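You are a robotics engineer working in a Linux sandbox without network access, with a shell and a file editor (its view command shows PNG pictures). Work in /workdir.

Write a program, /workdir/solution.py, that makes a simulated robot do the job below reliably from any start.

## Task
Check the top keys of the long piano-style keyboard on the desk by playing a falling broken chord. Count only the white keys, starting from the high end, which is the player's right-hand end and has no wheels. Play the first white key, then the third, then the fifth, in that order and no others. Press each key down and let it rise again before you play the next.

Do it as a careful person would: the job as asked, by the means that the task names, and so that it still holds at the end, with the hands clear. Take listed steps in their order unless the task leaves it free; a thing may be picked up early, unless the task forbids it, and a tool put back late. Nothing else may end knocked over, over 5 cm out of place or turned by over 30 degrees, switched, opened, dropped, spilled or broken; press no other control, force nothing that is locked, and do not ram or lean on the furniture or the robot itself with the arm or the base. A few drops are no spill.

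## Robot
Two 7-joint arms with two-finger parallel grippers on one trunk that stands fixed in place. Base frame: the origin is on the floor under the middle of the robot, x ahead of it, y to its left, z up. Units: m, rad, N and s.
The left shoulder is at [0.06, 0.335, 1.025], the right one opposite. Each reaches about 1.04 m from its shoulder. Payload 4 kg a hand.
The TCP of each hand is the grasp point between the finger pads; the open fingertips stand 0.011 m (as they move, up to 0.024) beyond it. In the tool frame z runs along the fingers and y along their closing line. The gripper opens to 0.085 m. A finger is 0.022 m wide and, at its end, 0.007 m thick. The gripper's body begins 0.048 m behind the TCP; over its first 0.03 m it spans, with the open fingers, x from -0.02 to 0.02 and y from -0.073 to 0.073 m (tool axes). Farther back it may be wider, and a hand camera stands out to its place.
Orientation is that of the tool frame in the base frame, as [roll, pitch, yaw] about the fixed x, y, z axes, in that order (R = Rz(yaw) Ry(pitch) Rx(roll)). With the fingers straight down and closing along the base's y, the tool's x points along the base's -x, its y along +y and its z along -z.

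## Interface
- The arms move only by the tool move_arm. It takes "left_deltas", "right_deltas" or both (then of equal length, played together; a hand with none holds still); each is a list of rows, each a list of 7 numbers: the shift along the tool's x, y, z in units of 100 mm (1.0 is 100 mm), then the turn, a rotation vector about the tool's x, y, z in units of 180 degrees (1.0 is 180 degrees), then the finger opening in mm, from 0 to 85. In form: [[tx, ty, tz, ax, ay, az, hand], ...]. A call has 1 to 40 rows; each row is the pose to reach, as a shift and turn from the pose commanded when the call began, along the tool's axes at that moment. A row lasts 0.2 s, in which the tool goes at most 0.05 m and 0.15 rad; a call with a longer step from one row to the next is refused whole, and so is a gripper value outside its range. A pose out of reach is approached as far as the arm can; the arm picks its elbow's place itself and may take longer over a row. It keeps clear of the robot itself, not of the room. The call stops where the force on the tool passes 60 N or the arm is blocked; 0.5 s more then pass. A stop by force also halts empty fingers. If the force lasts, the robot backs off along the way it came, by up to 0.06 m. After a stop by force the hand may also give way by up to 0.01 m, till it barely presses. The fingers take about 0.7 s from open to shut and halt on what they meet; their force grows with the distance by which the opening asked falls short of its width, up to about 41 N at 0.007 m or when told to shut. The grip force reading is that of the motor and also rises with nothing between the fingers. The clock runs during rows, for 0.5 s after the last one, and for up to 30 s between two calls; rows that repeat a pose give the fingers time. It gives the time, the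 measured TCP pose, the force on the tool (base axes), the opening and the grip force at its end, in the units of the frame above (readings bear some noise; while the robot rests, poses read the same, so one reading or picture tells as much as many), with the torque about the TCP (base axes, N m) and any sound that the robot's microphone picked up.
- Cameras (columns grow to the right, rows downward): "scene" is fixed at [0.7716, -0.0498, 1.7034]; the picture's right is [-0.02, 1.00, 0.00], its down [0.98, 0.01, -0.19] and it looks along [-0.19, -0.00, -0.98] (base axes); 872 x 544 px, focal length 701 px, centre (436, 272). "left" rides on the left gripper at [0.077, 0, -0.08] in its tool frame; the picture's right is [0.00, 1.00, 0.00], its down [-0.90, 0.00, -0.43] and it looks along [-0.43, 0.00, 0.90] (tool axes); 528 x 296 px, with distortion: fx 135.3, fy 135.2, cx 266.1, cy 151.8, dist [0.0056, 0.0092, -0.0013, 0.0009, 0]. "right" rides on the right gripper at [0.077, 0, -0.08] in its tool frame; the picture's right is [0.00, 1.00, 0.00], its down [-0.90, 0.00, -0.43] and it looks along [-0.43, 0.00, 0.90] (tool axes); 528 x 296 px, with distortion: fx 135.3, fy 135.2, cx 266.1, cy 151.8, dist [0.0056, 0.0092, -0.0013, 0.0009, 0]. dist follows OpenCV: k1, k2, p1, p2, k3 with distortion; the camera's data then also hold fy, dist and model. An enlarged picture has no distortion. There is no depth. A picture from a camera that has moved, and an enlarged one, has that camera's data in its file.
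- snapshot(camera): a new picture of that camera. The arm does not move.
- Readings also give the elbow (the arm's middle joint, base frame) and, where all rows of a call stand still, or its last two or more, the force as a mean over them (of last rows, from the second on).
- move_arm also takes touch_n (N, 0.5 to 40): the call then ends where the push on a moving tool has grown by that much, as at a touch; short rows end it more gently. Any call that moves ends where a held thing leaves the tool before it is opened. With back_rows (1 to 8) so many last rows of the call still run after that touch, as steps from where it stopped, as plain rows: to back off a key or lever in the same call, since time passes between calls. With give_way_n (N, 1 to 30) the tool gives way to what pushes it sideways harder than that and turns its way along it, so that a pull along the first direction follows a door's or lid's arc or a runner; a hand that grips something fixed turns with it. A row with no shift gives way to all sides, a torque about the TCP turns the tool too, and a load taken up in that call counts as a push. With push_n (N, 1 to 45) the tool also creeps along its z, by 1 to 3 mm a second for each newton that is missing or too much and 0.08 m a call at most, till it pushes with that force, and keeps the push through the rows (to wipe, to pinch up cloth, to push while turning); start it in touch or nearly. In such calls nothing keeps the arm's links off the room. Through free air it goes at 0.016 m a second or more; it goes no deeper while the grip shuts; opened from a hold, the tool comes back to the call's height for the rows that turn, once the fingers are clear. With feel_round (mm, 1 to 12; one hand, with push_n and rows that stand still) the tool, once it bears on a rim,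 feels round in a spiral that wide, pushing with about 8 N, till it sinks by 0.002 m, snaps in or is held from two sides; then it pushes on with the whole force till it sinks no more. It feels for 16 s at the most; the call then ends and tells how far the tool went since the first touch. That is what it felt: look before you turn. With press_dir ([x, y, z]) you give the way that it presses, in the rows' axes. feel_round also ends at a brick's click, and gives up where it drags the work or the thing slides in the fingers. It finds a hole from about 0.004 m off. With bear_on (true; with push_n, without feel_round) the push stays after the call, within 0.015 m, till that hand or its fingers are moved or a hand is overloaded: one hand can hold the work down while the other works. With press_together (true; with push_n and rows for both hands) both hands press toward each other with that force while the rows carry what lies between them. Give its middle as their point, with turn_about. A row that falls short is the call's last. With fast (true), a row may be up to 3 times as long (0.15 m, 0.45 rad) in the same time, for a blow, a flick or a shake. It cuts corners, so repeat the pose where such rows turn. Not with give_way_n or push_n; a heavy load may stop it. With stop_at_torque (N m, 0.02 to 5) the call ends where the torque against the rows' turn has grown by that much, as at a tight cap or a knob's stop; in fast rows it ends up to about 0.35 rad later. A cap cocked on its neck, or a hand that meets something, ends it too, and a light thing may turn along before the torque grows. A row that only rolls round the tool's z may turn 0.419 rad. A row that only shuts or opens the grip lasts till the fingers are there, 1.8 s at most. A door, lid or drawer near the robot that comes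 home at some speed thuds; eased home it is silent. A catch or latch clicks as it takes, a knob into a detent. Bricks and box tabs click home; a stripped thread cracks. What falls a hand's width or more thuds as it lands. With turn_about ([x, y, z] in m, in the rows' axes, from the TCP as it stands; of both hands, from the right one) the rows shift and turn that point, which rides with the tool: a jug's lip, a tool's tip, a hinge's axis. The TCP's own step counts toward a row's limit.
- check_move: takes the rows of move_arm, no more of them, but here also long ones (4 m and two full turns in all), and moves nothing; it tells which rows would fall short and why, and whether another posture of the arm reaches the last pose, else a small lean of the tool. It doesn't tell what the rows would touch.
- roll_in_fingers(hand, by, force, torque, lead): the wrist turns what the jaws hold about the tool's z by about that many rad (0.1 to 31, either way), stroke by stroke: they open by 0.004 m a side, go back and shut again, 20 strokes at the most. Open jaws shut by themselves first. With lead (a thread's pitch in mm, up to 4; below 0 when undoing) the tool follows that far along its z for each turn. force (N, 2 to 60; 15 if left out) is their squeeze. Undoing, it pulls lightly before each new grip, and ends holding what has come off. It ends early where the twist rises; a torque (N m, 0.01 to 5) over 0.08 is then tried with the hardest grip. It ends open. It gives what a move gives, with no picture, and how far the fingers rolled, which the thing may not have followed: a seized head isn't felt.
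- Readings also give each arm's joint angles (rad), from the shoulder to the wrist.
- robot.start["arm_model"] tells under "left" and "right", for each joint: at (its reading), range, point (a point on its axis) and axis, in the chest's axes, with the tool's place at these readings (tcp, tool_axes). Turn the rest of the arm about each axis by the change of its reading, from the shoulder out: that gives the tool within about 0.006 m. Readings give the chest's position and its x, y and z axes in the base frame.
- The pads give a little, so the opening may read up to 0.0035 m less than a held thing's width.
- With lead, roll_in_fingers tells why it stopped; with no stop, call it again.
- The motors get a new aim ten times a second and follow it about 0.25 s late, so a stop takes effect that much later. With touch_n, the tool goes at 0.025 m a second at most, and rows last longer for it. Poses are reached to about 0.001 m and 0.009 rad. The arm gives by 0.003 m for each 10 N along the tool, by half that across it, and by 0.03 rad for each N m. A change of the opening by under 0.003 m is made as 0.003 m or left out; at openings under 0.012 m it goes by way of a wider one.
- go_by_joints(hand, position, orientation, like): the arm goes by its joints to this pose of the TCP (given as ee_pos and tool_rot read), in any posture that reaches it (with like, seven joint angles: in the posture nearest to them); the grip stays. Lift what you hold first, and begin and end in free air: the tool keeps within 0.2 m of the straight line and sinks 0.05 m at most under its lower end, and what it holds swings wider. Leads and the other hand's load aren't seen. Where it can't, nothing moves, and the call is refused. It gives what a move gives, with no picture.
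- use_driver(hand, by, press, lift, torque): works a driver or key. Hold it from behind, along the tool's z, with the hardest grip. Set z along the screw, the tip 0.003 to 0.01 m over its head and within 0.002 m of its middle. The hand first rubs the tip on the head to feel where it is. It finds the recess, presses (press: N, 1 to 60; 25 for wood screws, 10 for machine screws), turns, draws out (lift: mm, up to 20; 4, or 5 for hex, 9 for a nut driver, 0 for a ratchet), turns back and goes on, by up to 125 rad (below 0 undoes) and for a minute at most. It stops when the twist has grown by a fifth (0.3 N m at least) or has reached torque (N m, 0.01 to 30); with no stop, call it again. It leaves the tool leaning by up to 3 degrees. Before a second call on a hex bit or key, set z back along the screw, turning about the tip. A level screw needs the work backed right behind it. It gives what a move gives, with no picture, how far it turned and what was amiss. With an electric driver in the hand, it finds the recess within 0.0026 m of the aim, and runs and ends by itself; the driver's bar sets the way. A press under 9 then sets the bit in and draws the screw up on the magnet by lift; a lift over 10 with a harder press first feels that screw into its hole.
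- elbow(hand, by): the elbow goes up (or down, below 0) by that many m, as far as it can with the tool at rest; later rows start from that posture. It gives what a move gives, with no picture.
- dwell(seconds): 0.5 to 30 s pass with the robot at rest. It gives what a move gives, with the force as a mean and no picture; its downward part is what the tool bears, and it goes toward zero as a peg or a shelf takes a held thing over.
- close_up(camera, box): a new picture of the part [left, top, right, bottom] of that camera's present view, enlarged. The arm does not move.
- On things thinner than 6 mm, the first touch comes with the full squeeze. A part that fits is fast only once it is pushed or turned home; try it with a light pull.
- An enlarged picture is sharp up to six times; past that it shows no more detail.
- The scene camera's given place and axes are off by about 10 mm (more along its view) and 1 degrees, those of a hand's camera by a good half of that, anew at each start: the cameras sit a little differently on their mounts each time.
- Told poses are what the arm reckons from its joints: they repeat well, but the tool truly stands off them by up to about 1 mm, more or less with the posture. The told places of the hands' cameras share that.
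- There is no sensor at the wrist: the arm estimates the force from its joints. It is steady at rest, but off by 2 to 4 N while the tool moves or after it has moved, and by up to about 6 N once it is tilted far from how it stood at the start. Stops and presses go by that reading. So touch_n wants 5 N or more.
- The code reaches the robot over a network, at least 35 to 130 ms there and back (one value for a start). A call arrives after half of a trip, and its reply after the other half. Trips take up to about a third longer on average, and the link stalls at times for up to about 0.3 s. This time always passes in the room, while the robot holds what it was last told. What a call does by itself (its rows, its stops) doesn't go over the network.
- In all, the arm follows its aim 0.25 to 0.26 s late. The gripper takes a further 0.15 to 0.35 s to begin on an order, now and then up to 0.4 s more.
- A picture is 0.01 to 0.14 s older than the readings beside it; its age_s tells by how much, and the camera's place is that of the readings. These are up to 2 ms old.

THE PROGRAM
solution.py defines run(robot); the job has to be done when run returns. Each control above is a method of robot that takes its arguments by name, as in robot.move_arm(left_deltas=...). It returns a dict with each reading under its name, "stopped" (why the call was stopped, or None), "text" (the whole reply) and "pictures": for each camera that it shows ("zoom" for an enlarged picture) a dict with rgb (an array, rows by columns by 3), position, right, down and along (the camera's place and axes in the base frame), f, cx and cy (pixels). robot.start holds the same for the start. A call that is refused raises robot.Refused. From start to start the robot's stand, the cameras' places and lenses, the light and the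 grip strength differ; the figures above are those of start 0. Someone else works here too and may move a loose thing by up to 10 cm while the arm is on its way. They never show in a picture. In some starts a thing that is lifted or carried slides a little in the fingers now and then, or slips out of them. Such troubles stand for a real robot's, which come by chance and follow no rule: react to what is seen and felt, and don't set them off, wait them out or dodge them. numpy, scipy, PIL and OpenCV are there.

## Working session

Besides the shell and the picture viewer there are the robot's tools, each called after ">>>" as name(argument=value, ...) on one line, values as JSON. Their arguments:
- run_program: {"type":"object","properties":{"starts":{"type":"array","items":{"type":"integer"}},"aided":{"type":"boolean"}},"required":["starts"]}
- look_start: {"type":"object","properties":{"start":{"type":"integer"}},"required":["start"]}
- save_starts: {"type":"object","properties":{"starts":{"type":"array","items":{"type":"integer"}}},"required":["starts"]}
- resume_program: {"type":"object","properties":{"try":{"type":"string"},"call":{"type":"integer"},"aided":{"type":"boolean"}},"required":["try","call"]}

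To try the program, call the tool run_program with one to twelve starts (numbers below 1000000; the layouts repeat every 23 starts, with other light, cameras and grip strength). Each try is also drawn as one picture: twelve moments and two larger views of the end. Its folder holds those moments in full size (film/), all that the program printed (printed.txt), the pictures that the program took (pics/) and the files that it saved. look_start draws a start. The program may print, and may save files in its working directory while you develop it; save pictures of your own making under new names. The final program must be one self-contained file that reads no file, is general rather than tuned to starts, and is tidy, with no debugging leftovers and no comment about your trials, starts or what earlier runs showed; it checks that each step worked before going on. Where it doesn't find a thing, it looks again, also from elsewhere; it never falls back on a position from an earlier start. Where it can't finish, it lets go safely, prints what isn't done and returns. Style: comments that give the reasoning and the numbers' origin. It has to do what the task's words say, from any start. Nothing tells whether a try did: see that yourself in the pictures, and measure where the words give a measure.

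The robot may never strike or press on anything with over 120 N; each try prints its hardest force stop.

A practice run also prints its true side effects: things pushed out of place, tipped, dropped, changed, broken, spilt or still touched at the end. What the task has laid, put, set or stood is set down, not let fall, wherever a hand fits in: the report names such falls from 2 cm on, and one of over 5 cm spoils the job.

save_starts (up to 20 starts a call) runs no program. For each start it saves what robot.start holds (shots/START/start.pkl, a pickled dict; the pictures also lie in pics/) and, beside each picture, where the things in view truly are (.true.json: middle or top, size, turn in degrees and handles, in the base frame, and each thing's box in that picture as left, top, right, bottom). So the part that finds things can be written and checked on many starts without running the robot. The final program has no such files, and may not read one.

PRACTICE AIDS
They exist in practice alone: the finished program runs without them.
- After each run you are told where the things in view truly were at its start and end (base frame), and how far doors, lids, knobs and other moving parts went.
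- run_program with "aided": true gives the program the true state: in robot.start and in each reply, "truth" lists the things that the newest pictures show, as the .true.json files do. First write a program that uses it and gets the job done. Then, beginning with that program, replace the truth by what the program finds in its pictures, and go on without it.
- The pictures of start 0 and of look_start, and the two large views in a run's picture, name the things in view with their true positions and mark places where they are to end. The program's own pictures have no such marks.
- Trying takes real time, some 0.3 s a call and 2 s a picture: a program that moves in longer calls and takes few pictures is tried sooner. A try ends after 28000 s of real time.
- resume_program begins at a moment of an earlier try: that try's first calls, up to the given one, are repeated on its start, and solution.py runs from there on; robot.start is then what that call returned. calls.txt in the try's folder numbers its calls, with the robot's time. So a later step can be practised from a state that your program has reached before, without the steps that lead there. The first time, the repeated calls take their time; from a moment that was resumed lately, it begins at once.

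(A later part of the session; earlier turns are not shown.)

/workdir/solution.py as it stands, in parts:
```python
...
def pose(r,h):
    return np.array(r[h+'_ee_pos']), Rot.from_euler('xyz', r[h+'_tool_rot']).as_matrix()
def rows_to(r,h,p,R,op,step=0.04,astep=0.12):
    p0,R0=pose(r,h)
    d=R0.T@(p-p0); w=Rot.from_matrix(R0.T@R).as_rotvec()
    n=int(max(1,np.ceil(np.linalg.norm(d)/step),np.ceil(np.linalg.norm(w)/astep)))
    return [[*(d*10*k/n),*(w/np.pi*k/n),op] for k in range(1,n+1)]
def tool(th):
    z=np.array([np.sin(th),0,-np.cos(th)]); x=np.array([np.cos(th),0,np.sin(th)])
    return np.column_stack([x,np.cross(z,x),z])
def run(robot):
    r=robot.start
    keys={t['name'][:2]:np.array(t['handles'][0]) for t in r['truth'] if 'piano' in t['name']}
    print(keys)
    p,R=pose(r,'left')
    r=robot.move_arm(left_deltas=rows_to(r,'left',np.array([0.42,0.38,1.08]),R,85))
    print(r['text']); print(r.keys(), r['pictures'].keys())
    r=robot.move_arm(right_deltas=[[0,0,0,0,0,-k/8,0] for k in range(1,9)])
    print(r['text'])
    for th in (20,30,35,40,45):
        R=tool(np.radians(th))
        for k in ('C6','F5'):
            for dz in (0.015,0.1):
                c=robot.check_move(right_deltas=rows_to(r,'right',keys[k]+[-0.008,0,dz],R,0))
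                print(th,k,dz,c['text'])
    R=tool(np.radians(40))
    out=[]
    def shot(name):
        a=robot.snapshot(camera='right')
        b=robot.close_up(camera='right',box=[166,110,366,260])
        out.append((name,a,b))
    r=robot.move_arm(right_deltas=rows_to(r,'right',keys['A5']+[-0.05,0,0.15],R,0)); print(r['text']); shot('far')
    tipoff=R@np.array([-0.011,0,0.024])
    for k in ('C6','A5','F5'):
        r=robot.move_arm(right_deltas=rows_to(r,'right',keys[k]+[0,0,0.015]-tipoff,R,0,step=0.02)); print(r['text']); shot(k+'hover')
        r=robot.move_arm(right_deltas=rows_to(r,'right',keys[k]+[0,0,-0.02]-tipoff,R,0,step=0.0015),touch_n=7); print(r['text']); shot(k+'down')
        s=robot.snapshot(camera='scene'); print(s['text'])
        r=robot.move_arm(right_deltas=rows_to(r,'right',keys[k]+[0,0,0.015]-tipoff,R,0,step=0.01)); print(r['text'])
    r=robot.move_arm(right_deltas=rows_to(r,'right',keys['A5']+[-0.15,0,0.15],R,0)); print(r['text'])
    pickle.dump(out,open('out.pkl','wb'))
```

View /workdir/runs/003_start20/film.png

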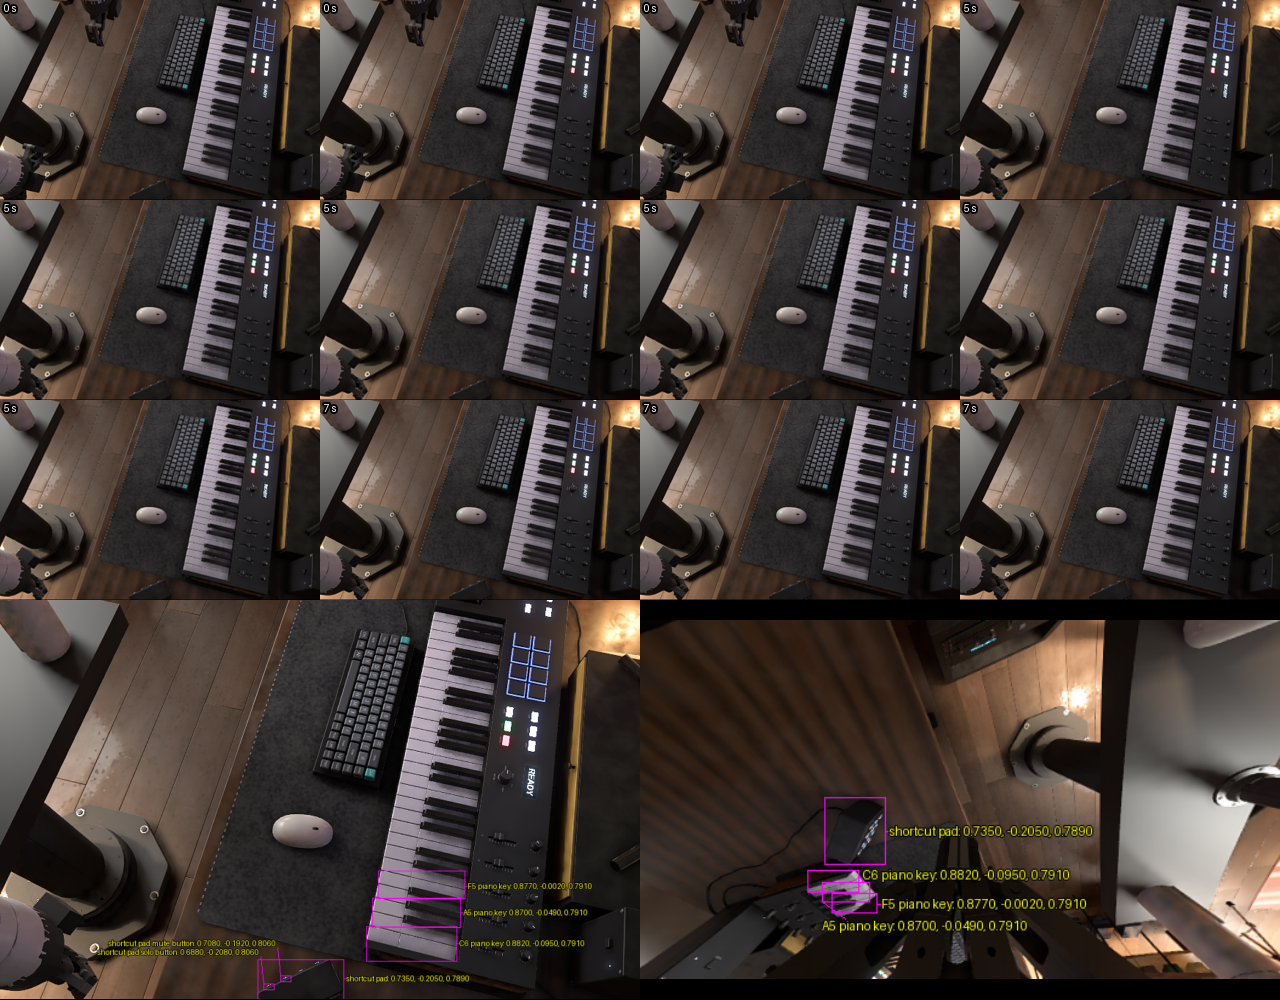

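```bash
cd /workdir; python3 - <<'E'
s=open('solution.py').read()
s=s.replace("-k/8,0]","k/8,0]")
s=s.replace("np.array([0.42,0.38,1.08]),R,85","np.array([0.42,0.38,1.08]),Rot.from_euler('z',0.4).as_matrix()@R,85")
s=s.replace("print(r['text'])","show(r)")
s=s.replace("def run(robot):","""def show(r):
    print(' | '.join(l for l in r['text'].split('\\n') if not l.startswith(('left','chest'))), r['stopped'])
def run(robot):""").replace("print(s['text'])","show(s)")
open('solution.py','w').write(s)
E
```

```text
(no output)
```

>>> run_program(starts=[20], aided=true)

```text
start 20: the program ran to its end; ended at 33 s after 50 calls; force stops 0; side effects: none; picture: runs/004_start20/film.png
truly, at the start (base frame, m): C6 piano key middle [0.882, -0.095, 0.791], turned to -0.0 degrees (shut 0.0, open 3.0); A5 piano key middle [0.87, -0.049, 0.791], turned to -0.0 degrees (shut 0.0, open 3.0); F5 piano key middle [0.877, -0.002, 0.791], turned to -0.0 degrees (shut 0.0, open 3.0); shortcut pad solo button middle [0.688, -0.208, 0.806], slid to -0.0 (shut 0.0, open 0.002); Right typing key middle [0.68, 0.181, 0.775], slid to -0.0 (shut 0.0, open 0.004); Down typing key middle [0.681, 0.201, 0.775], slid to -0.0 (shut 0.0, open 0.004); shortcut pad mono button middle [0.688, -0.208, 0.786], slid to -0.0 (shut 0.0, open 0.002); Left typing key middle [0.681, 0.221, 0.775], slid to -0.0 (shut 0.0, open 0.004); shortcut pad mute button middle [0.708, -0.192, 0.806], slid to -0.0 (shut 0.0, open 0.002); RCtrl typing key middle [0.682, 0.241, 0.775], slid to -0.0 (shut 0.0, open 0.004); PgDn typing key middle [0.701, 0.181, 0.776], slid to -0.0 (shut 0.0, open 0.004); Up typing key middle [0.701, 0.201, 0.776], slid to -0.0 (shut 0.0, open 0.004);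 Menu typing key middle [0.682, 0.261, 0.775], slid to -0.0 (shut 0.0, open 0.004); RShift typing key middle [0.702, 0.228, 0.776], slid to -0.0 (shut 0.0, open 0.004); shortcut pad next button middle [0.688, -0.208, 0.766], slid to -0.0 (shut 0.0, open 0.002); AltGr typing key middle [0.683, 0.281, 0.775], slid to -0.0 (shut 0.0, open 0.004)
truly, at the end (base frame, m): C6 piano key middle [0.882, -0.095, 0.791], turned to -0.0 degrees (shut 0.0, open 3.0); A5 piano key middle [0.87, -0.049, 0.791], turned to -0.0 degrees (shut 0.0, open 3.0); F5 piano key middle [0.877, -0.002, 0.791], turned to -0.0 degrees (shut 0.0, open 3.0); shortcut pad click button middle [0.749, -0.16, 0.806], slid to -0.0 (shut 0.0, open 0.002); shortcut pad mark button middle [0.729, -0.176, 0.806], slid to -0.0 (shut 0.0, open 0.002); shortcut pad mute button middle [0.708, -0.192, 0.806], slid to -0.0 (shut 0.0, open 0.002); shortcut pad arm button middle [0.749, -0.16, 0.786], slid to -0.0 (shut 0.0, open 0.002); shortcut pad bounce button middle [0.729, -0.176, 0.786], slid to -0.0 (shut 0.0, open 0.002); computer mouse middle [0.67, 0.055, 0.766], turned -82.0 degrees; shortcut pad solo button middle [0.688, -0.208, 0.806], slid to -0.0 (shut 0.0, open 0.002); shortcut pad new button middle [0.708, -0.192, 0.786], slid to -0.0 (shut 0.0, open 0.002); shortcut pad dim button middle [0.749, -0.16, 0.766], slid to -0.0 (shut 0.0, open 0.002); shortcut pad zoom button middle [0.729, -0.176, 0.766], slid to -0.0 (shut 0.0, open 0.002); shortcut pad mono button middle [0.688, -0.208, 0.786], slid to -0.0 (shut 0.0, open 0.002); shortcut pad middle [0.735, -0.205, 0.789], turned -142.0 degrees; shortcut pad back button middle [0.708, -0.192, 0.766], slid to -0.0 (shut 0.0, open 0.002)
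truly, parts that move: C6 piano key turns from 0 (shut) to 3 (open) degrees: -0 at the start, -0 to 3.2 on the way, -0 at the end; A5 piano key turns from 0 (shut) to 3 (open) degrees: -0 at the start, -0 to 3.2 on the way, -0 at the end; F5 piano key turns from 0 (shut) to 3 (open) degrees: -0 at the start, -0 to 3.2 on the way, -0 at the end; shortcut pad solo button slides from 0 (shut) to 2 (open) mm: -0 at the start, -0 to -0 on the way, -0 at the end; Right typing key slides from 0 (shut) to 4 (open) mm: -0 at the start, -0 to -0 on the way, -0 at the end; Down typing key slides from 0 (shut) to 4 (open) mm: -0 at the start, -0 to -0 on the way, -0 at the end; shortcut pad mono button slides from 0 (shut) to 2 (open) mm: -0 at the start, -0 to -0 on the way, -0 at the end; Left typing key slides from 0 (shut) to 4 (open) mm: -0 at the start, -0 to -0 on the way, -0 at the end
w 22 (right hand): the force on the tool changed by as much as was asked; the commanded pose now lies on the row's line, as far along as the tool got
taken None
t: 24.2 | right_ee_pos: [0.8285, -0.0491, 0.8378] | right_tool_rot: [3.14, -0.698, 0.0] | right_ft_force: [0.6, -1.4, -0.2] | right_wrist_torque: [0.45, -0.08, 0.04] | right_opening: 0.0 | right_grip_force: 22.6 | right_joint angles: [0.902, 1.316, 1.264, 1.087, -1.309, 0.737, 0.173] | right_elbow: [0.3211, -0.0149, 1.1249] | right joints allow a turn about the tool's z of: [3.142, -4.189] None
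t: 25.4 | right_ee_pos: [0.828, -0.0046, 0.8365] | right_tool_rot: [-3.135, -0.696, -0.005] | right_ft_force: [1.7, -2.4, 0.9] | right_wrist_torque: [0.6, -0.01, 0.31] | right_opening: 0.0 | right_grip_force: 22.8 | right_joint angles: [0.922, 1.353, 1.297, 0.969, -1.239, 0.778, -0.002] | right_elbow: [0.3172, -0.0082, 1.11] | right joints allow a turn about the tool's z of: [2.967, -4.189] None
t: 30.3 | right_ee_pos: [0.8279, -0.0037, 0.8127] | right_tool_rot: [3.14, -0.698, 0.0] | right_ft_force: [1.0, -1.6, 1.5] | right_wrist_torque: [0.58, -0.02, 0.11] | right_opening: 0.0 | right_grip_force: 18.0 | right_joint angles: [0.925, 1.393, 1.297, 0.974, -1.269, 0.752, 0.005] | right_elbow: [0.3181, -0.0039, 1.0929] | right joints allow a turn about the tool's z of: [2.967, -4.189] | heard: click | stopped in row 21 (right hand): the force on the tool changed by as much as was asked; the commanded pose now lies on the row's line, as far along as the tool got stopped in row 21 (right hand): the force on the tool changed by as much as was asked; the commanded pose now lies on the row's line, as far along as the tool got
taken None
t: 31.6 | right_ee_pos: [0.8272, -0.0039, 0.8372] | right_tool_rot: [3.14, -0.698, 0.0] | right_ft_force: [2.0, -2.1, -0.6] | right_wrist_torque: [0.51, -0.12, 0.23] | right_opening: 0.0 | right_grip_force: 22.5 | right_joint angles: [0.927, 1.356, 1.306, 0.969, -1.239, 0.782, -0.002] | right_elbow: [0.316, -0.0059, 1.1089] | right joints allow a turn about the tool's z of: [2.967, -4.189] None
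t: 33.3 | right_ee_pos: [0.6854, -0.0496, 0.947] | right_tool_rot: [-3.138, -0.694, 0.002] | right_ft_force: [1.0, -0.7, -0.8] | right_wrist_torque: [0.45, -0.11, 0.18] | right_opening: 0.0 | right_grip_force: 23.0 | right_joint angles: [1.251, 1.023, 1.384, 1.562, -1.223, 0.744, 0.321] | right_elbow: [0.1841, 0.011, 1.239] | right joints allow a turn about the tool's z of: [3.316, -4.363] None
```

```bash
cd /workdir; ls runs/004_start20 runs/004_start20/pics; cut -c1-420 runs/004_start20/printed.txt | sed 's/right_//g; s/right joints allow a turn about the tool.s z of/turn/' | head -45
```

```text
runs/004_start20:
calls.txt
film
film.png
out.pkl
pics
printed.txt
solution.py

runs/004_start20/pics:
000_left.json
000_left.png
000_right.json
000_right.png
000_scene.json
000_scene.png
025_right.json
025_right.png
026_zoom.json
026_zoom.png
029_right.json
029_right.png
030_zoom.json
030_zoom.png
032_right.json
032_right.png
033_zoom.json
033_zoom.png
034_scene.json
034_scene.png
037_right.json
037_right.png
038_zoom.json
038_zoom.png
041_right.json
041_right.png
042_zoom.json
042_zoom.png
043_scene.json
043_scene.png
046_right.json
046_right.png
047_zoom.json
047_zoom.png
050_right.json
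050_right.png
051_zoom.json
051_zoom.png
052_scene.json
052_scene.png
{'C6': array([ 0.835, -0.095,  0.797]), 'A5': array([ 0.835, -0.049,  0.797]), 'F5': array([ 0.835, -0.004,  0.797])}
t: 1.9 | ee_pos: [0.4824, -0.2489, 1.0114] | tool_rot: [3.141, -0.002, 3.14] | ft_force: [0.5, 0.4, -0.6] | wrist_torque: [-0.12, 0.01, -0.02] | opening: 0.0853 | grip_force: 0.0 | joint angles: [-0.426, 0.476, -0.932, 1.559, 0.391, 1.307, 2.583] | elbow: [0.2279, -0.4151, 1.4009] None
dict_keys(['stopped', 'text', 't', 'left_ee_pos', 'left_tool_rot', 'left_ft_force', 'left_wrist_torque', 'left_opening', 'left_grip_force', 'left_joint angles', 'left_elbow', 'ee_pos', 'tool_rot', 'ft_force', 'wrist_torque', 'opening', 'grip_force', 'joint angles', 'elbow', "left joints allow a turn about the tool's z of", 'chest position', 'chest axes', 'truth', 'pictu
t: 5.0 | ee_pos: [0.4825, -0.248, 1.0112] | tool_rot: [-3.14, 0.004, -0.005] | ft_force: [-0.7, -2.2, 0.8] | wrist_torque: [0.19, -0.27, 0.18] | opening: 0.0 | grip_force: 22.5 | joint angles: [1.042, 0.693, 1.518, 1.609, -0.693, 1.511, 0.506] | elbow: [0.2081, -0.0988, 1.345] | turn: [3.84, -2.967] None
20 C6 0.015 every row is in reach
20 C6 0.1 every row is in reach
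20 F5 0.015 every row is in reach
20 F5 0.1 right hand would fall short: row 11 (row 11: joint 4 at its end (1 is at the shoulder); short by 0.026 m and 0.017 rad; no clear posture reaches the last pose from here; it does with the tool turned by [0.175, -0.192, 0.07] rad about the base axes)
30 C6 0.015 every row is in reach
30 C6 0.1 every row is in reach
30 F5 0.015 every row is in reach
30 F5 0.1 every row is in reach
35 C6 0.015 every row is in reach
35 C6 0.1 every row is in reach
35 F5 0.015 every row is in reach
35 F5 0.1 every row is in reach
40 C6 0.015 every row is in reach
40 C6 0.1 every row is in reach
40 F5 0.015 every row is in reach
40 F5 0.1 every row is in reach
45 C6 0.015 every row is in reach
45 C6 0.1 every row is in reach
45 F5 0.015 every row is in reach
45 F5 0.1 every row is in reach
t: 8.6 | ee_pos: [0.7845, -0.0487, 0.9484] | tool_rot: [-3.141, -0.695, 0.002] | ft_force: [0.8, -1.4, -1.1] | wrist_torque: [0.53, -0.19, 0.12] | opening: 0.0 | grip_force: 22.2 | joint angles: [1.009, 1.147, 1.388, 1.187, -1.227, 0.883, 0.182] | elbow: [0.2749, -0.0091, 1.192] | turn: [3.142, -4.189] None
t: 10.6 | ee_pos: [0.8281, -0.0953, 0.8366] | tool_rot: [-3.14, -0.701, 0.0] | ft_force: [1.2, -1.2, -0.5] | wrist_torque: [0.47, -0.23, 0.17] | opening: 0.0 | grip_force: 22.8 | joint angles: [0.871, 1.286, 1.241, 1.192, -1.415, 0.712, 0.365] | elbow: [0.3291, -0.026, 1.1371] | turn: [3.316, -4.189] None
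t: 15.3 | ee_pos: [0.8287, -0.095, 0.8128] | tool_rot: [-3.141, -0.701, 0.002] | ft_force: [-0.4, -0.5, 1.5] | wrist_torque: [0.33, -0.36, 0.01] | opening: 0.0 | grip_force: 18.6 | joint angles: [0.864, 1.312, 1.206, 1.197, -1.44, 0.668, 0.386] | elbow: [0.3321, -0.026, 1.1269] | turn: [3.316, -4.363] | heard: click | stopped i
taken None
t: 16.8 | ee_pos: [0.8279, -0.0959, 0.8375] | tool_rot: [3.14, -0.696, 0.002] | ft_force: [0.4, -1.3, -0.2] | wrist_torque: [0.41, -0.2, 0.17] | opening: 0.0 | grip_force: 22.9 | joint angles: [0.866, 1.278, 1.227, 1.187, -1.386, 0.709, 0.349] | elbow: [0.3288, -0.0281, 1.1411] | turn: [3.316, -4.189] None
t: 17.9 | ee_pos: [0.828, -0.0485, 0.8368] | tool_rot: [3.136, -0.695, 0.001] | ft_force: [0.2, -0.2, 0.5] | wrist_torque: [0.36, -0.33, -0.1] | opening: 0.0 | grip_force: 22.3 | joint angles: [0.906, 1.328, 1.288, 1.08, -1.326, 0.754, 0.169] | elbow: [0.3209, -0.0129, 1.12] | turn: [3.142, -4.189] None
t: 22.9 | ee_pos: [0.8276, -0.0487, 0.8124] | tool_rot: [3.141, -0.707, -0.002] | ft_force: [0.8, -0.5, 1.8] | wrist_torque: [0.27, -0.09, 0.11] | opening: 0.0 | grip_force: 18.2 | joint angles: [0.909, 1.351, 1.246, 1.107, -1.356, 0.689, 0.201] | elbow: [0.321, -0.011, 1.111] | turn: [3.142, -4.189] | heard: click | stopped in
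taken None
t: 24.2 | ee_pos: [0.8285, -0.0491, 0.8378] | tool_rot: [3.14, -0.698, 0.0] | ft_force: [0.6, -1.4, -0.2] | wrist_torque: [0.45, -0.08, 0.04] | opening: 0.0 | grip_force: 22.6 | joint angles: [0.902, 1.316, 1.264, 1.087, -1.309, 0.737, 0.173] | elbow: [0.3211, -0.0149, 1.1249] | turn: [3.142, -4.189] None
t: 25.4 | ee_pos: [0.828, -0.0046, 0.8365] | tool_rot: [-3.135, -0.696, -0.005] | ft_force: [1.7, -2.4, 0.9] | wrist_torque: [0.6, -0.01, 0.31] | opening: 0.0 | grip_force: 22.8 | joint angles: [0.922, 1.353, 1.297, 0.969, -1.239, 0.778, -0.002] | elbow: [0.3172, -0.0082, 1.11] | turn: [2.967, -4.189] None
t: 30.3 | ee_pos: [0.8279, -0.0037, 0.8127] | tool_rot: [3.14, -0.698, 0.0] | ft_force: [1.0, -1.6, 1.5] | wrist_torque: [0.58, -0.02, 0.11] | opening: 0.0 | grip_force: 18.0 | joint angles: [0.925, 1.393, 1.297, 0.974, -1.269, 0.752, 0.005] | elbow: [0.3181, -0.0039, 1.0929] | turn: [2.967, -4.189] | heard: click | stopped in 
taken None
t: 31.6 | ee_pos: [0.8272, -0.0039, 0.8372] | tool_rot: [3.14, -0.698, 0.0] | ft_force: [2.0, -2.1, -0.6] | wrist_torque: [0.51, -0.12, 0.23] | opening: 0.0 | grip_force: 22.5 | joint angles: [0.927, 1.356, 1.306, 0.969, -1.239, 0.782, -0.002] | elbow: [0.316, -0.0059, 1.1089] | turn: [2.967, -4.189] None
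t: 33.3 | ee_pos: [0.6854, -0.0496, 0.947] | tool_rot: [-3.138, -0.694, 0.002] | ft_force: [1.0, -0.7, -0.8] | wrist_torque: [0.45, -0.11, 0.18] | opening: 0.0 | grip_force: 23.0 | joint angles: [1.251, 1.023, 1.384, 1.562, -1.223, 0.744, 0.321] | elbow: [0.1841, 0.011, 1.239] | turn: [3.316, -4.363] None
```

View /workdir/runs/004_start20/film.png

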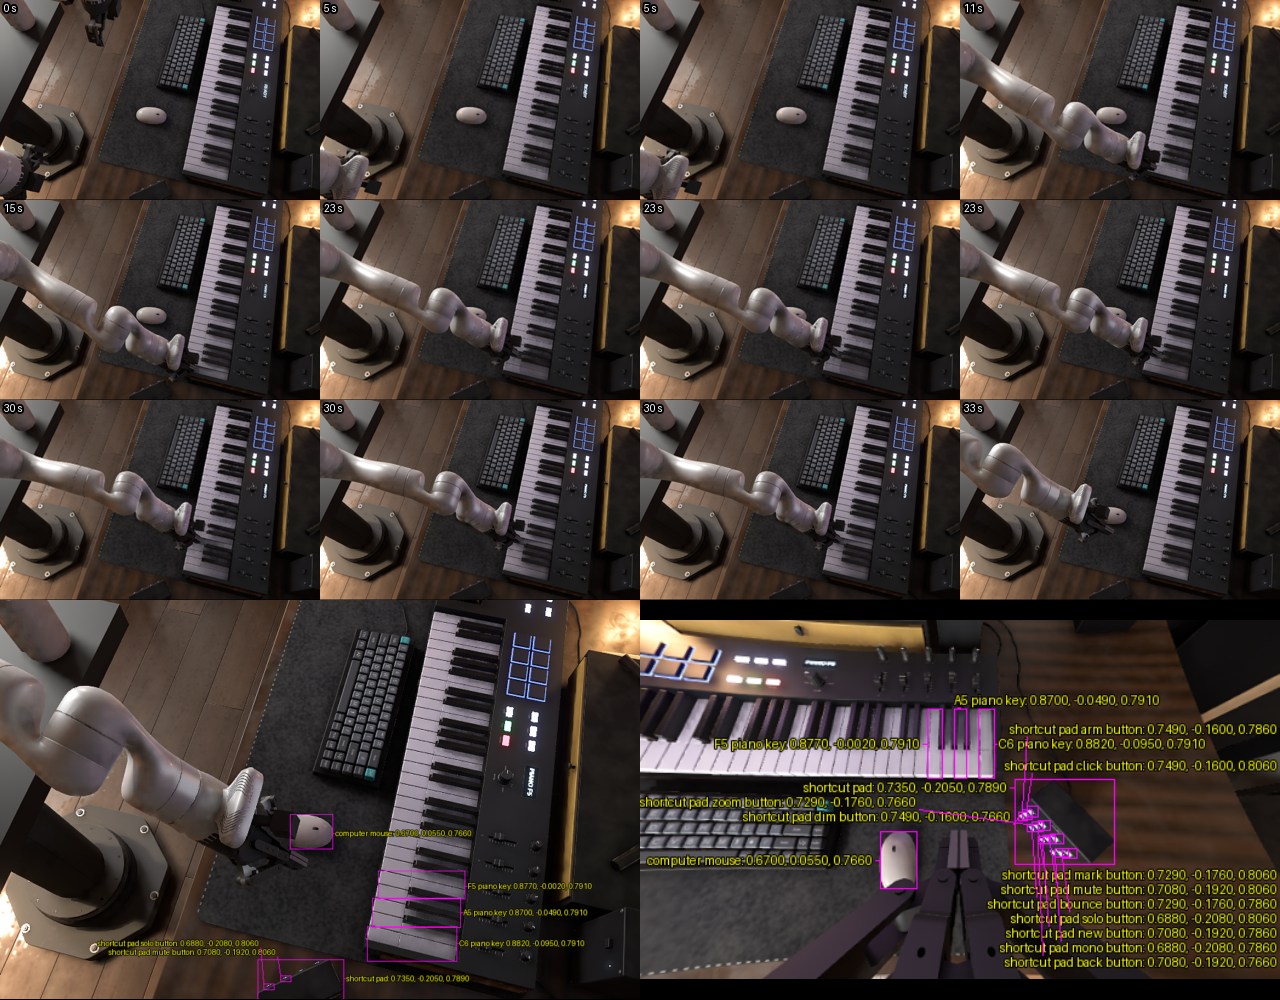

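```bash
cd /workdir/runs/004_start20/pics; cat 030_zoom.json; echo; cat 029_right.json; python3 -c "
import cv2,numpy as np
R=lambda n:cv2.imread(n)
z=[R(f'{n:03d}_zoom.png') for n in (26,30,33,38,42,51)]
print(z[0].shape)
cv2.imwrite('/tmp/a.png',np.vstack([np.hstack(z[i:i+2]) for i in (0,2,4)]))
z=[R(f'{n:03d}_right.png') for n in (25,29,32,37,41,50)]
cv2.imwrite('/tmp/b.png',np.vstack([np.hstack(z[i:i+2]) for i in (0,2,4)]))
"
```

```text
{"position": [0.8352, -0.0953, 0.9462], "right": [0.0009, -1.0, -0.0005], "down": [-0.9672, -0.0008, -0.2541], "along": [0.2541, 0.0007, -0.9672], "f": 267.9, "cx": 264.5, "cy": 82.6, "age_s": 0.02}
{"position": [0.8351, -0.0952, 0.9462], "right": [0.0011, -1.0, -0.0006], "down": [-0.9673, -0.0009, -0.2537], "along": [0.2537, 0.0008, -0.9673], "f": 135.3, "cx": 266.1, "cy": 151.8, "fy": 135.2, "dist": [0.0056, 0.0092, -0.0013, 0.0009, 0], "model": "radial", "age_s": 0.037}(296, 528, 3)
```

View /tmp/a.png

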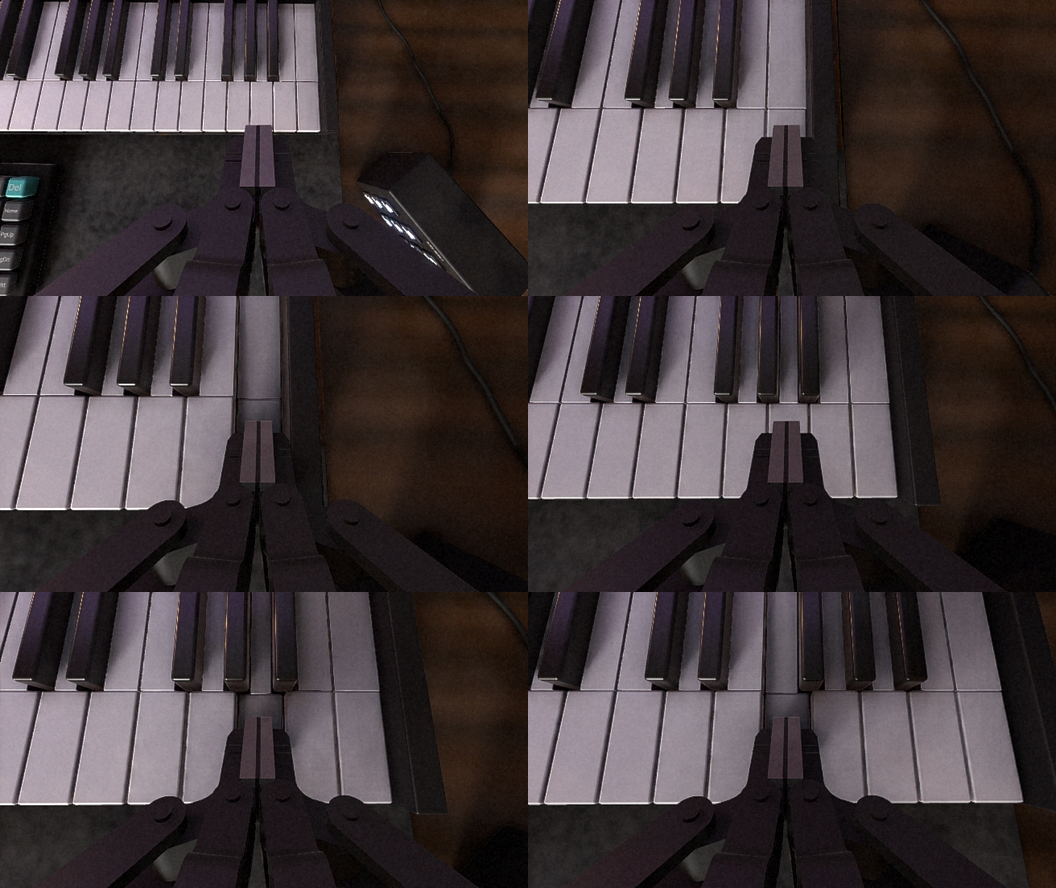

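View /tmp/b.png

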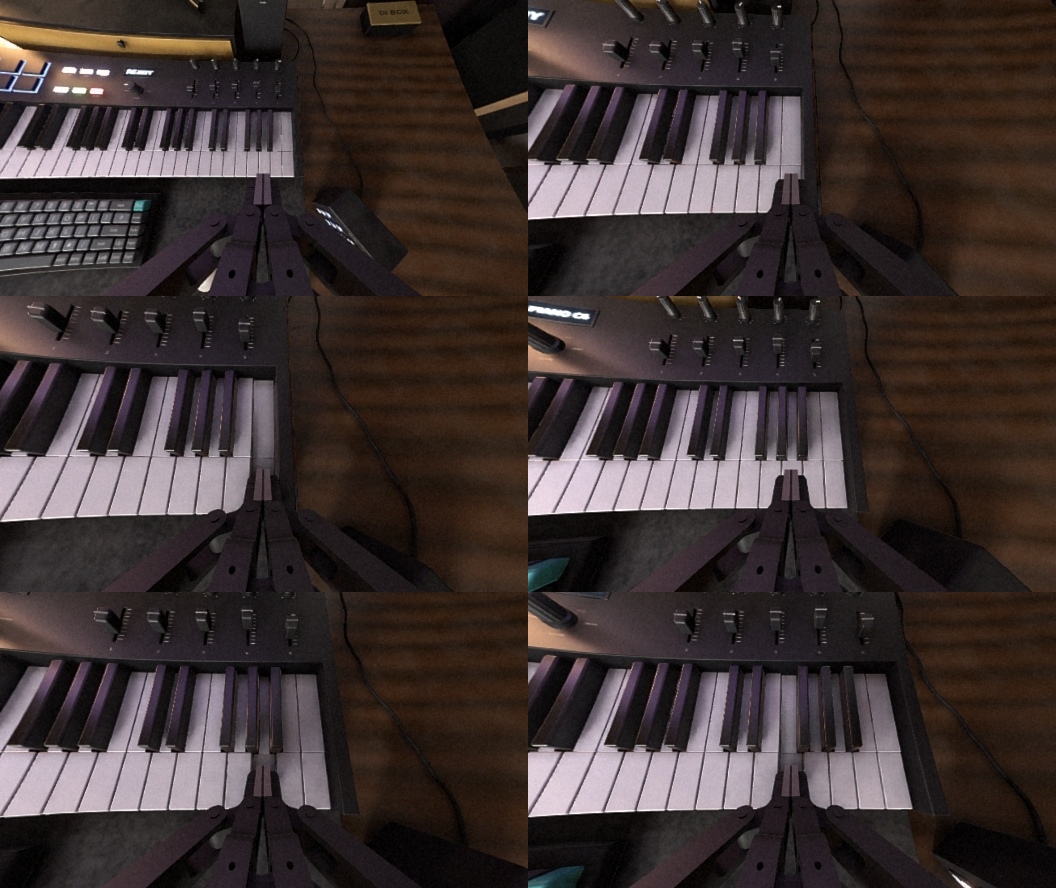

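```bash
cd /workdir; python3 - <<'E'
s=open('solution.py').read()
i=s.index("    for th in (20")
s=s[:i]+'''    R=tool(np.radians(32))
    def shot(name):
        robot.close_up(camera='right',box=[218,150,306,200])
    r=robot.move_arm(right_deltas=rows_to(r,'right',keys['A5']+[-0.05,0,0.15],R,0)); show(r)
    tipoff=R@np.array([-0.011,0,0.024])
    B=(keys['C6']+keys['A5'])/2; G=(keys['F5']+keys['A5'])/2
    for k in (B+[0.005,-0.002,0],B+[0.005,0.0032,0],G+[0.005,0.0044,0]):
        for _ in range(2):
            r=robot.move_arm(right_deltas=rows_to(r,'right',k+[0,0,0.015]-tipoff,R,0,step=0.02))
        show(r); shot('hover')
        r=robot.move_arm(right_deltas=rows_to(r,'right',k+[0,0,-0.02]-tipoff,R,0,step=0.001),touch_n=7); show(r); shot('down')
        print('target',k-tipoff, {t['name']:t['now'] for t in robot.snapshot(camera='right')['truth'] if 'piano' in t['name']})
        r=robot.move_arm(right_deltas=rows_to(r,'right',k+[0,0,0.015]-tipoff,R,0,step=0.01)); show(r)
    r=robot.move_arm(right_deltas=rows_to(r,'right',keys['A5']+[-0.15,0,0.15],R,0)); show(r)
    robot.close_up(camera='right',box=[218,150,306,200])
'''
s=s.replace("print(' | '.join(l for l in r['text'].split('\\n') if not l.startswith(('left','chest'))), r['stopped'])","print(r['t'],r['right_ee_pos'],r['right_tool_rot'],r['right_ft_force'],r['right_elbow'],r.get('heard'),(r['stopped'] or '')[:30])")
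s=s.replace("print(r.keys(), r['pictures'].keys())","")
open('solution.py','w').write(s)
E
```

```text
(no output)
```

>>> run_program(starts=[1], aided=true)

```text
start 1: the program ran to its end; ended at 43 s after 26 calls; force stops 0; side effects: none; picture: runs/005_start1/film.png
truly, at the start (base frame, m): C6 piano key middle [0.882, -0.045, 0.791], turned to -0.0 degrees (shut 0.0, open 3.0); A5 piano key middle [0.87, 0.001, 0.791], turned to -0.0 degrees (shut 0.0, open 3.0); F5 piano key middle [0.877, 0.048, 0.791], turned to -0.0 degrees (shut 0.0, open 3.0); shortcut pad solo button middle [0.688, -0.158, 0.806], slid to -0.0 (shut 0.0, open 0.002); shortcut pad mono button middle [0.688, -0.158, 0.786], slid to -0.0 (shut 0.0, open 0.002); shortcut pad mute button middle [0.708, -0.142, 0.806], slid to -0.0 (shut 0.0, open 0.002); shortcut pad new button middle [0.708, -0.142, 0.786], slid to -0.0 (shut 0.0, open 0.002); shortcut pad next button middle [0.688, -0.158, 0.766], slid to -0.0 (shut 0.0, open 0.002); shortcut pad mark button middle [0.729, -0.126, 0.806], slid to -0.0 (shut 0.0, open 0.002); shortcut pad back button middle [0.708, -0.142, 0.766], slid to -0.0 (shut 0.0, open 0.002); shortcut pad middle [0.735, -0.155, 0.789], turned -142.0 degrees; shortcut pad bounce button middle [0.729, -0.126, 0.786], slid to -0.0 (shut 0.0, open 0.002); shortcut pad click button middle [0.749, -0.11, 0.806], slid to -0.0 (shut 0.0, open 0.002); shortcut pad zoom button middle [0.729, -0.126, 0.766], slid to -0.0 (shut 0.0, open 0.002); shortcut pad arm button middle [0.749, -0.11, 0.786], slid to -0.0 (shut 0.0, open 0.002); Right typing key middle [0.68, 0.231, 0.775], slid to -0.0 (shut 0.0, open 0.004)
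truly, at the end (base frame, m): C6 piano key middle [0.882, -0.045, 0.791], turned to -0.0 degrees (shut 0.0, open 3.0); A5 piano key middle [0.87, 0.001, 0.791], turned to -0.0 degrees (shut 0.0, open 3.0); F5 piano key middle [0.877, 0.048, 0.791], turned to -0.0 degrees (shut 0.0, open 3.0); shortcut pad click button middle [0.749, -0.11, 0.806], slid to -0.0 (shut 0.0, open 0.002); shortcut pad mark button middle [0.729, -0.126, 0.806], slid to -0.0 (shut 0.0, open 0.002); shortcut pad mute button middle [0.708, -0.142, 0.806], slid to -0.0 (shut 0.0, open 0.002); shortcut pad arm button middle [0.749, -0.11, 0.786], slid to -0.0 (shut 0.0, open 0.002); shortcut pad bounce button middle [0.729, -0.126, 0.786], slid to -0.0 (shut 0.0, open 0.002); computer mouse middle [0.67, 0.105, 0.766], turned -82.0 degrees; shortcut pad solo button middle [0.688, -0.158, 0.806], slid to -0.0 (shut 0.0, open 0.002); shortcut pad new button middle [0.708, -0.142, 0.786], slid to -0.0 (shut 0.0, open 0.002); shortcut pad dim button middle [0.749, -0.11, 0.766], slid to -0.0 (shut 0.0, open 0.002); shortcut pad zoom button middle [0.729, -0.126, 0.766], slid to -0.0 (shut 0.0, open 0.002); shortcut pad mono button middle [0.688, -0.158, 0.786], slid to -0.0 (shut 0.0, open 0.002); shortcut pad middle [0.735, -0.155, 0.789], turned -142.0 degrees; shortcut pad back button middle [0.708, -0.142, 0.766], slid to -0.0 (shut 0.0, open 0.002)
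truly, parts that move: C6 piano key turns from 0 (shut) to 3 (open) degrees: -0 at the start, -0 to 0.5 on the way, -0 at the end; A5 piano key turns from 0 (shut) to 3 (open) degrees: -0 at the start, -0 to 0.7 on the way, -0 at the end; F5 piano key turns from 0 (shut) to 3 (open) degrees: -0 at the start, -0 to 0.8 on the way, -0 at the end; shortcut pad solo button slides from 0 (shut) to 2 (open) mm: -0 at the start, -0 to -0 on the way, -0 at the end; shortcut pad mono button slides from 0 (shut) to 2 (open) mm: -0 at the start, -0 to -0 on the way, -0 at the end; shortcut pad mute button slides from 0 (shut) to 2 (open) mm: -0 at the start, -0 to -0 on the way, -0 at the end; shortcut pad new button slides from 0 (shut) to 2 (open) mm: -0 at the start, -0 to -0 on the way, -0 at the end; shortcut pad next button slides from 0 (shut) to 2 (open) mm: -0 at the start, -0 to -0 on the way, -0 at the end
 1.3819] None 
4.7 [0.5133, -0.1775, 0.9908] [-3.142, -0.002, -0.002] [0.1, -2.0, 0.3] [0.225, -0.0501, 1.2931] None 
7.5 [0.7847, 0.0015, 0.9463] [-3.138, -0.557, 0.004] [-0.1, -1.8, -1.0] [0.3108, -0.021, 1.1621] None 
10.4 [0.8365, -0.0233, 0.8383] [-3.141, -0.564, 0.003] [0.8, -0.2, -0.3] [0.3571, -0.0411, 1.097] None 
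17.4 [0.8361, -0.0232, 0.814] [3.139, -0.555, 0.003] [-0.2, -1.5, 1.0] [0.3591, -0.0401, 1.0852] click stopped in row 31 (right hand)
target [ 0.83661047 -0.024       0.82318227] {'C6 piano key': 0.5, 'A5 piano key': -0.0, 'F5 piano key': -0.0, 'B5 piano key': 3.2, 'G5 piano key': -0.0, 'A sharp 5 piano key': -0.0, 'G sharp 5 piano key': -0.0, 'F sharp 5 piano key': -0.0, 'E5 piano key': -0.0, 'D5 piano key': -0.0, 'D sharp 5 piano key': -0.0, 'C sharp 5 piano key': -0.0, 'C5 piano key': -0.0}
18.9 [0.8368, -0.0251, 0.8385] [3.141, -0.555, 0.002] [-1.0, -1.1, -2.3] [0.3599, -0.0438, 1.1] None 
20.7 [0.8368, -0.0195, 0.8382] [3.14, -0.558, -0.002] [-0.1, -1.4, -1.2] [0.3589, -0.043, 1.0978] None 
28.1 [0.8364, -0.0181, 0.8138] [3.141, -0.558, -0.002] [-1.7, -0.6, 0.3] [0.3591, -0.04, 1.087] click stopped in row 33 (right hand)
target [ 0.83661047 -0.0188      0.82318227] {'C6 piano key': -0.0, 'A5 piano key': 0.6, 'F5 piano key': -0.0, 'B5 piano key': 3.2, 'G5 piano key': -0.0, 'A sharp 5 piano key': -0.0, 'G sharp 5 piano key': -0.0, 'F sharp 5 piano key': -0.0, 'E5 piano key': -0.0, 'D5 piano key': -0.0, 'D sharp 5 piano key': -0.0, 'C sharp 5 piano key': -0.0, 'C5 piano key': -0.0}
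29.6 [0.8369, -0.0191, 0.8384] [3.141, -0.558, -0.002] [0.3, -1.2, -1.3] [0.359, -0.0438, 1.1009] None 
31.9 [0.8368, 0.0284, 0.839] [-3.14, -0.558, 0.005] [-1.4, -1.2, 0.0] [0.368, -0.0511, 1.0901] None 
39.2 [0.8366, 0.0288, 0.8138] [-3.14, -0.56, -0.003] [-0.1, -1.3, 2.1] [0.3673, -0.0461, 1.0729] click stopped in row 33 (right hand)
target [0.83661047 0.0279     0.82318227] {'C6 piano key': -0.0, 'A5 piano key': -0.0, 'F5 piano key': 0.7, 'G5 piano key': 3.2, 'E5 piano key': -0.0, 'B5 piano key': -0.0, 'F sharp 5 piano key': -0.0, 'D5 piano key': -0.0, 'G sharp 5 piano key': -0.0, 'A sharp 5 piano key': -0.0, 'D sharp 5 piano key': -0.0, 'C5 piano key': -0.0, 'C sharp 5 piano key': -0.0, 'B4 piano key': -0.0, 'A4 piano key': -0.0, 'A sharp 4 piano key': -0.0}
40.8 [0.836, 0.0274, 0.8376] [-3.14, -0.558, -0.005] [-1.3, -2.2, -2.5] [0.367, -0.0491, 1.0869] None 
42.5 [0.6847, 0.0006, 0.947] [-3.14, -0.56, 0.0] [0.0, -1.7, -0.7] [0.206, 0.018, 1.211] None
```

```bash
cd /workdir; python3 - <<'E'
import pickle
for name,a,b in pickle.load(open('runs/004_start20/out.pkl','rb')):
    print(name,{t['name'][:-10]:t['now'] for t in a['truth'] if 'piano' in t['name'] and t['now']!=0})
s=open('solution.py').read()
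i=s.index("    R=tool(np.radians(32))")
s=s[:i]+'''    R=Rot.from_euler('x',17,degrees=True).as_matrix()@tool(np.radians(30))
    def shot(name):
        robot.close_up(camera='right',box=[196,110,396,222])
    tipoff=R@np.array([-0.011,0.0496,0.011])
    r=robot.move_arm(right_deltas=rows_to(r,'right',keys['A5']+[0,0,0.12]-tipoff,R,85)); show(r); shot('far')
    B=(keys['C6']+keys['A5'])/2; G=(keys['F5']+keys['A5'])/2
    for k in [G+[0,dy,0] for dy in (0.0015,-0.001,0.004,-0.003,0.006,-0.005)]+[keys['C6']+[0,0.0015,0]]:
        for _ in range(2):
            r=robot.move_arm(right_deltas=rows_to(r,'right',k+[0,0,0.012]-tipoff,R,85,step=0.02))
        shot('hover')
        r=robot.move_arm(right_deltas=rows_to(r,'right',k+[0,0,-0.02]-tipoff,R,85,step=0.001),touch_n=7); show(r); shot('down')
        p1,R1=pose(r,'right')
        print('   ',r['right_opening'],'corner-key',(p1+R1@np.array([-0.011,0.0496,0.011])-G).round(4), {t['name'][:-10]:t['now'] for t in robot.snapshot(camera='right')['truth'] if 'piano' in t['name'] and t['now']!=0})
        r=robot.move_arm(right_deltas=rows_to(r,'right',k+[0,0,0.015]-tipoff,R,85,step=0.01))
    r=robot.move_arm(right_deltas=rows_to(r,'right',keys['A5']+[-0.15,0,0.15],R,85)); show(r)
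'''
s=s.replace("k/8,0]","k/8,85]")
open('solution.py','w').write(s)
E
```

```text
far {}
C6hover {}
C6down {'C6': 3.2}
A5hover {}
A5down {'A5': 3.2, 'G5': 0.5}
F5hover {}
F5down {'F5': 3.2}
```

>>> run_program(starts=[1], aided=true)

```text
start 1: the program ran to its end; ended at 84 s after 54 calls; force stops 0; side effects: none; picture: runs/006_start1/film.png
truly, at the start (base frame, m): C6 piano key middle [0.882, -0.045, 0.791], turned to -0.0 degrees (shut 0.0, open 3.0); A5 piano key middle [0.87, 0.001, 0.791], turned to -0.0 degrees (shut 0.0, open 3.0); F5 piano key middle [0.877, 0.048, 0.791], turned to -0.0 degrees (shut 0.0, open 3.0); shortcut pad solo button middle [0.688, -0.158, 0.806], slid to -0.0 (shut 0.0, open 0.002); shortcut pad mono button middle [0.688, -0.158, 0.786], slid to -0.0 (shut 0.0, open 0.002); shortcut pad mute button middle [0.708, -0.142, 0.806], slid to -0.0 (shut 0.0, open 0.002); shortcut pad new button middle [0.708, -0.142, 0.786], slid to -0.0 (shut 0.0, open 0.002); shortcut pad next button middle [0.688, -0.158, 0.766], slid to -0.0 (shut 0.0, open 0.002); shortcut pad mark button middle [0.729, -0.126, 0.806], slid to -0.0 (shut 0.0, open 0.002); shortcut pad back button middle [0.708, -0.142, 0.766], slid to -0.0 (shut 0.0, open 0.002); shortcut pad middle [0.735, -0.155, 0.789], turned -142.0 degrees; shortcut pad bounce button middle [0.729, -0.126, 0.786], slid to -0.0 (shut 0.0, open 0.002); shortcut pad click button middle [0.749, -0.11, 0.806], slid to -0.0 (shut 0.0, open 0.002); shortcut pad zoom button middle [0.729, -0.126, 0.766], slid to -0.0 (shut 0.0, open 0.002); shortcut pad arm button middle [0.749, -0.11, 0.786], slid to -0.0 (shut 0.0, open 0.002); Right typing key middle [0.68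, 0.231, 0.775], slid to -0.0 (shut 0.0, open 0.004)
truly, at the end (base frame, m): C6 piano key middle [0.882, -0.045, 0.791], turned to -0.0 degrees (shut 0.0, open 3.0); A5 piano key middle [0.87, 0.001, 0.791], turned to -0.0 degrees (shut 0.0, open 3.0); F5 piano key middle [0.877, 0.048, 0.791], turned to -0.0 degrees (shut 0.0, open 3.0); shortcut pad click button middle [0.749, -0.11, 0.806], slid to -0.0 (shut 0.0, open 0.002); shortcut pad mark button middle [0.729, -0.126, 0.806], slid to -0.0 (shut 0.0, open 0.002); shortcut pad mute button middle [0.708, -0.142, 0.806], slid to -0.0 (shut 0.0, open 0.002); shortcut pad arm button middle [0.749, -0.11, 0.786], slid to -0.0 (shut 0.0, open 0.002); shortcut pad bounce button middle [0.729, -0.126, 0.786], slid to -0.0 (shut 0.0, open 0.002); computer mouse middle [0.67, 0.105, 0.766], turned -82.0 degrees; shortcut pad solo button middle [0.688, -0.158, 0.806], slid to -0.0 (shut 0.0, open 0.002); shortcut pad new button middle [0.708, -0.142, 0.786], slid to -0.0 (shut 0.0, open 0.002); shortcut pad dim button middle [0.749, -0.11, 0.766], slid to -0.0 (shut 0.0, open 0.002); shortcut pad zoom button middle [0.729, -0.126, 0.766], slid to -0.0 (shut 0.0, open 0.002); shortcut pad mono button middle [0.688, -0.158, 0.786], slid to -0.0 (shut 0.0, open 0.002); shortcut pad middle [0.735, -0.155, 0.789], turned -142.0 degrees; shortcut pad back button middle [0.708, -0.142, 0.766], slid to -0.0 (shut 0.0, open 0.002)
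truly, parts that move: C6 piano key turns from 0 (shut) to 3 (open) degrees: -0 at the start, -0 to 3.2 on the way, -0 at the end; A5 piano key turns from 0 (shut) to 3 (open) degrees: -0 at the start, -0 to 1.5 on the way, -0 at the end; F5 piano key turns from 0 (shut) to 3 (open) degrees: -0 at the start, -0 to -0 on the way, -0 at the end; shortcut pad solo button slides from 0 (shut) to 2 (open) mm: -0 at the start, -0 to -0 on the way, -0 at the end; shortcut pad mono button slides from 0 (shut) to 2 (open) mm: -0 at the start, -0 to -0 on the way, -0 at the end; shortcut pad mute button slides from 0 (shut) to 2 (open) mm: -0 at the start, -0 to -0 on the way, -0 at the end; shortcut pad new button slides from 0 (shut) to 2 (open) mm: -0 at the start, -0 to -0 on the way, -0 at the end; shortcut pad next button slides from 0 (shut) to 2 (open) mm: -0 at the start, -0 to -0 on the way, -0 at the end
{'C6': array([ 0.835, -0.045,  0.797]), 'A5': array([0.835, 0.001, 0.797]), 'F5': array([0.835, 0.046, 0.797])}
1.8 [0.5136, -0.1776, 0.9907] [3.142, 0.0, -3.141] [0.2, -1.3, 0.2] [0.2791, -0.371, 1.3819] None 
4.7 [0.5138, -0.1776, 0.9907] [-3.14, -0.002, -0.007] [0.0, -2.1, 0.3] [0.226, -0.0501, 1.2921] None 
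7.5 [0.837, 0.046, 0.9447] [-2.81, -0.494, -0.154] [0.4, -2.1, -1.8] [0.3791, -0.086, 1.1522] None 
17.8 [0.8396, 0.0656, 0.8129] [-2.817, -0.503, -0.166] [0.8, -0.4, 1.4] [0.3729, -0.0561, 1.0851] click stopped in row 32 (right hand)
    0.0854 corner-key [ 0.0004 -0.0013 -0.0124] {'G5': 3.2}
28.4 [0.8395, 0.0645, 0.8139] [-2.806, -0.503, -0.164] [0.5, -0.8, 1.2] [0.3729, -0.057, 1.0909] click stopped in row 33 (right hand)
    0.0854 corner-key [ 0.0006 -0.0022 -0.0118] {'G5': 3.2}
39.0 [0.8398, 0.0687, 0.8137] [-2.815, -0.504, -0.169] [-1.5, -2.7, 0.6] [0.374, -0.0581, 1.091] click stopped in row 33 (right hand)
    0.0854 corner-key [ 0.0005  0.0019 -0.0117] {'G5': 3.2}
48.5 [0.8385, 0.0634, 0.8153] [-2.804, -0.502, -0.166] [-0.2, -1.8, 1.2] [0.373, -0.058, 1.0989] click stopped in row 28 (right hand)
    0.085 corner-key [-0.0004 -0.0032 -0.0105] {'A5': 0.8, 'G5': 3.2}
59.4 [0.8389, 0.0716, 0.8139] [-2.814, -0.501, -0.157] [0.2, -1.9, 1.1] [0.3758, -0.061, 1.097] click, click stopped in row 33 (right hand)
    0.0854 corner-key [ 0.0001  0.0047 -0.0115] {'G5': 3.2}
69.7 [0.8395, 0.0615, 0.8148] [-2.81, -0.499, -0.159] [-1.9, -1.1, 1.1] [0.3774, -0.064, 1.104] click stopped in row 30 (right hand)
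    0.085 corner-key [ 0.0006 -0.0053 -0.0108] {'A5': 1.5, 'G5': 3.2}
80.8 [0.8389, -0.0001, 0.8151] [-2.81, -0.503, -0.161] [-0.5, -0.9, 0.7] [0.375, -0.0719, 1.1319] click stopped in row 32 (right hand)
    0.085 corner-key [ 0.0001 -0.0669 -0.0105] {'C6': 3.2}
84.3 [0.6839, 0.0013, 0.9461] [-2.803, -0.503, -0.164] [-0.7, -2.3, -1.7] [0.2259, -0.0389, 1.2788] None
```

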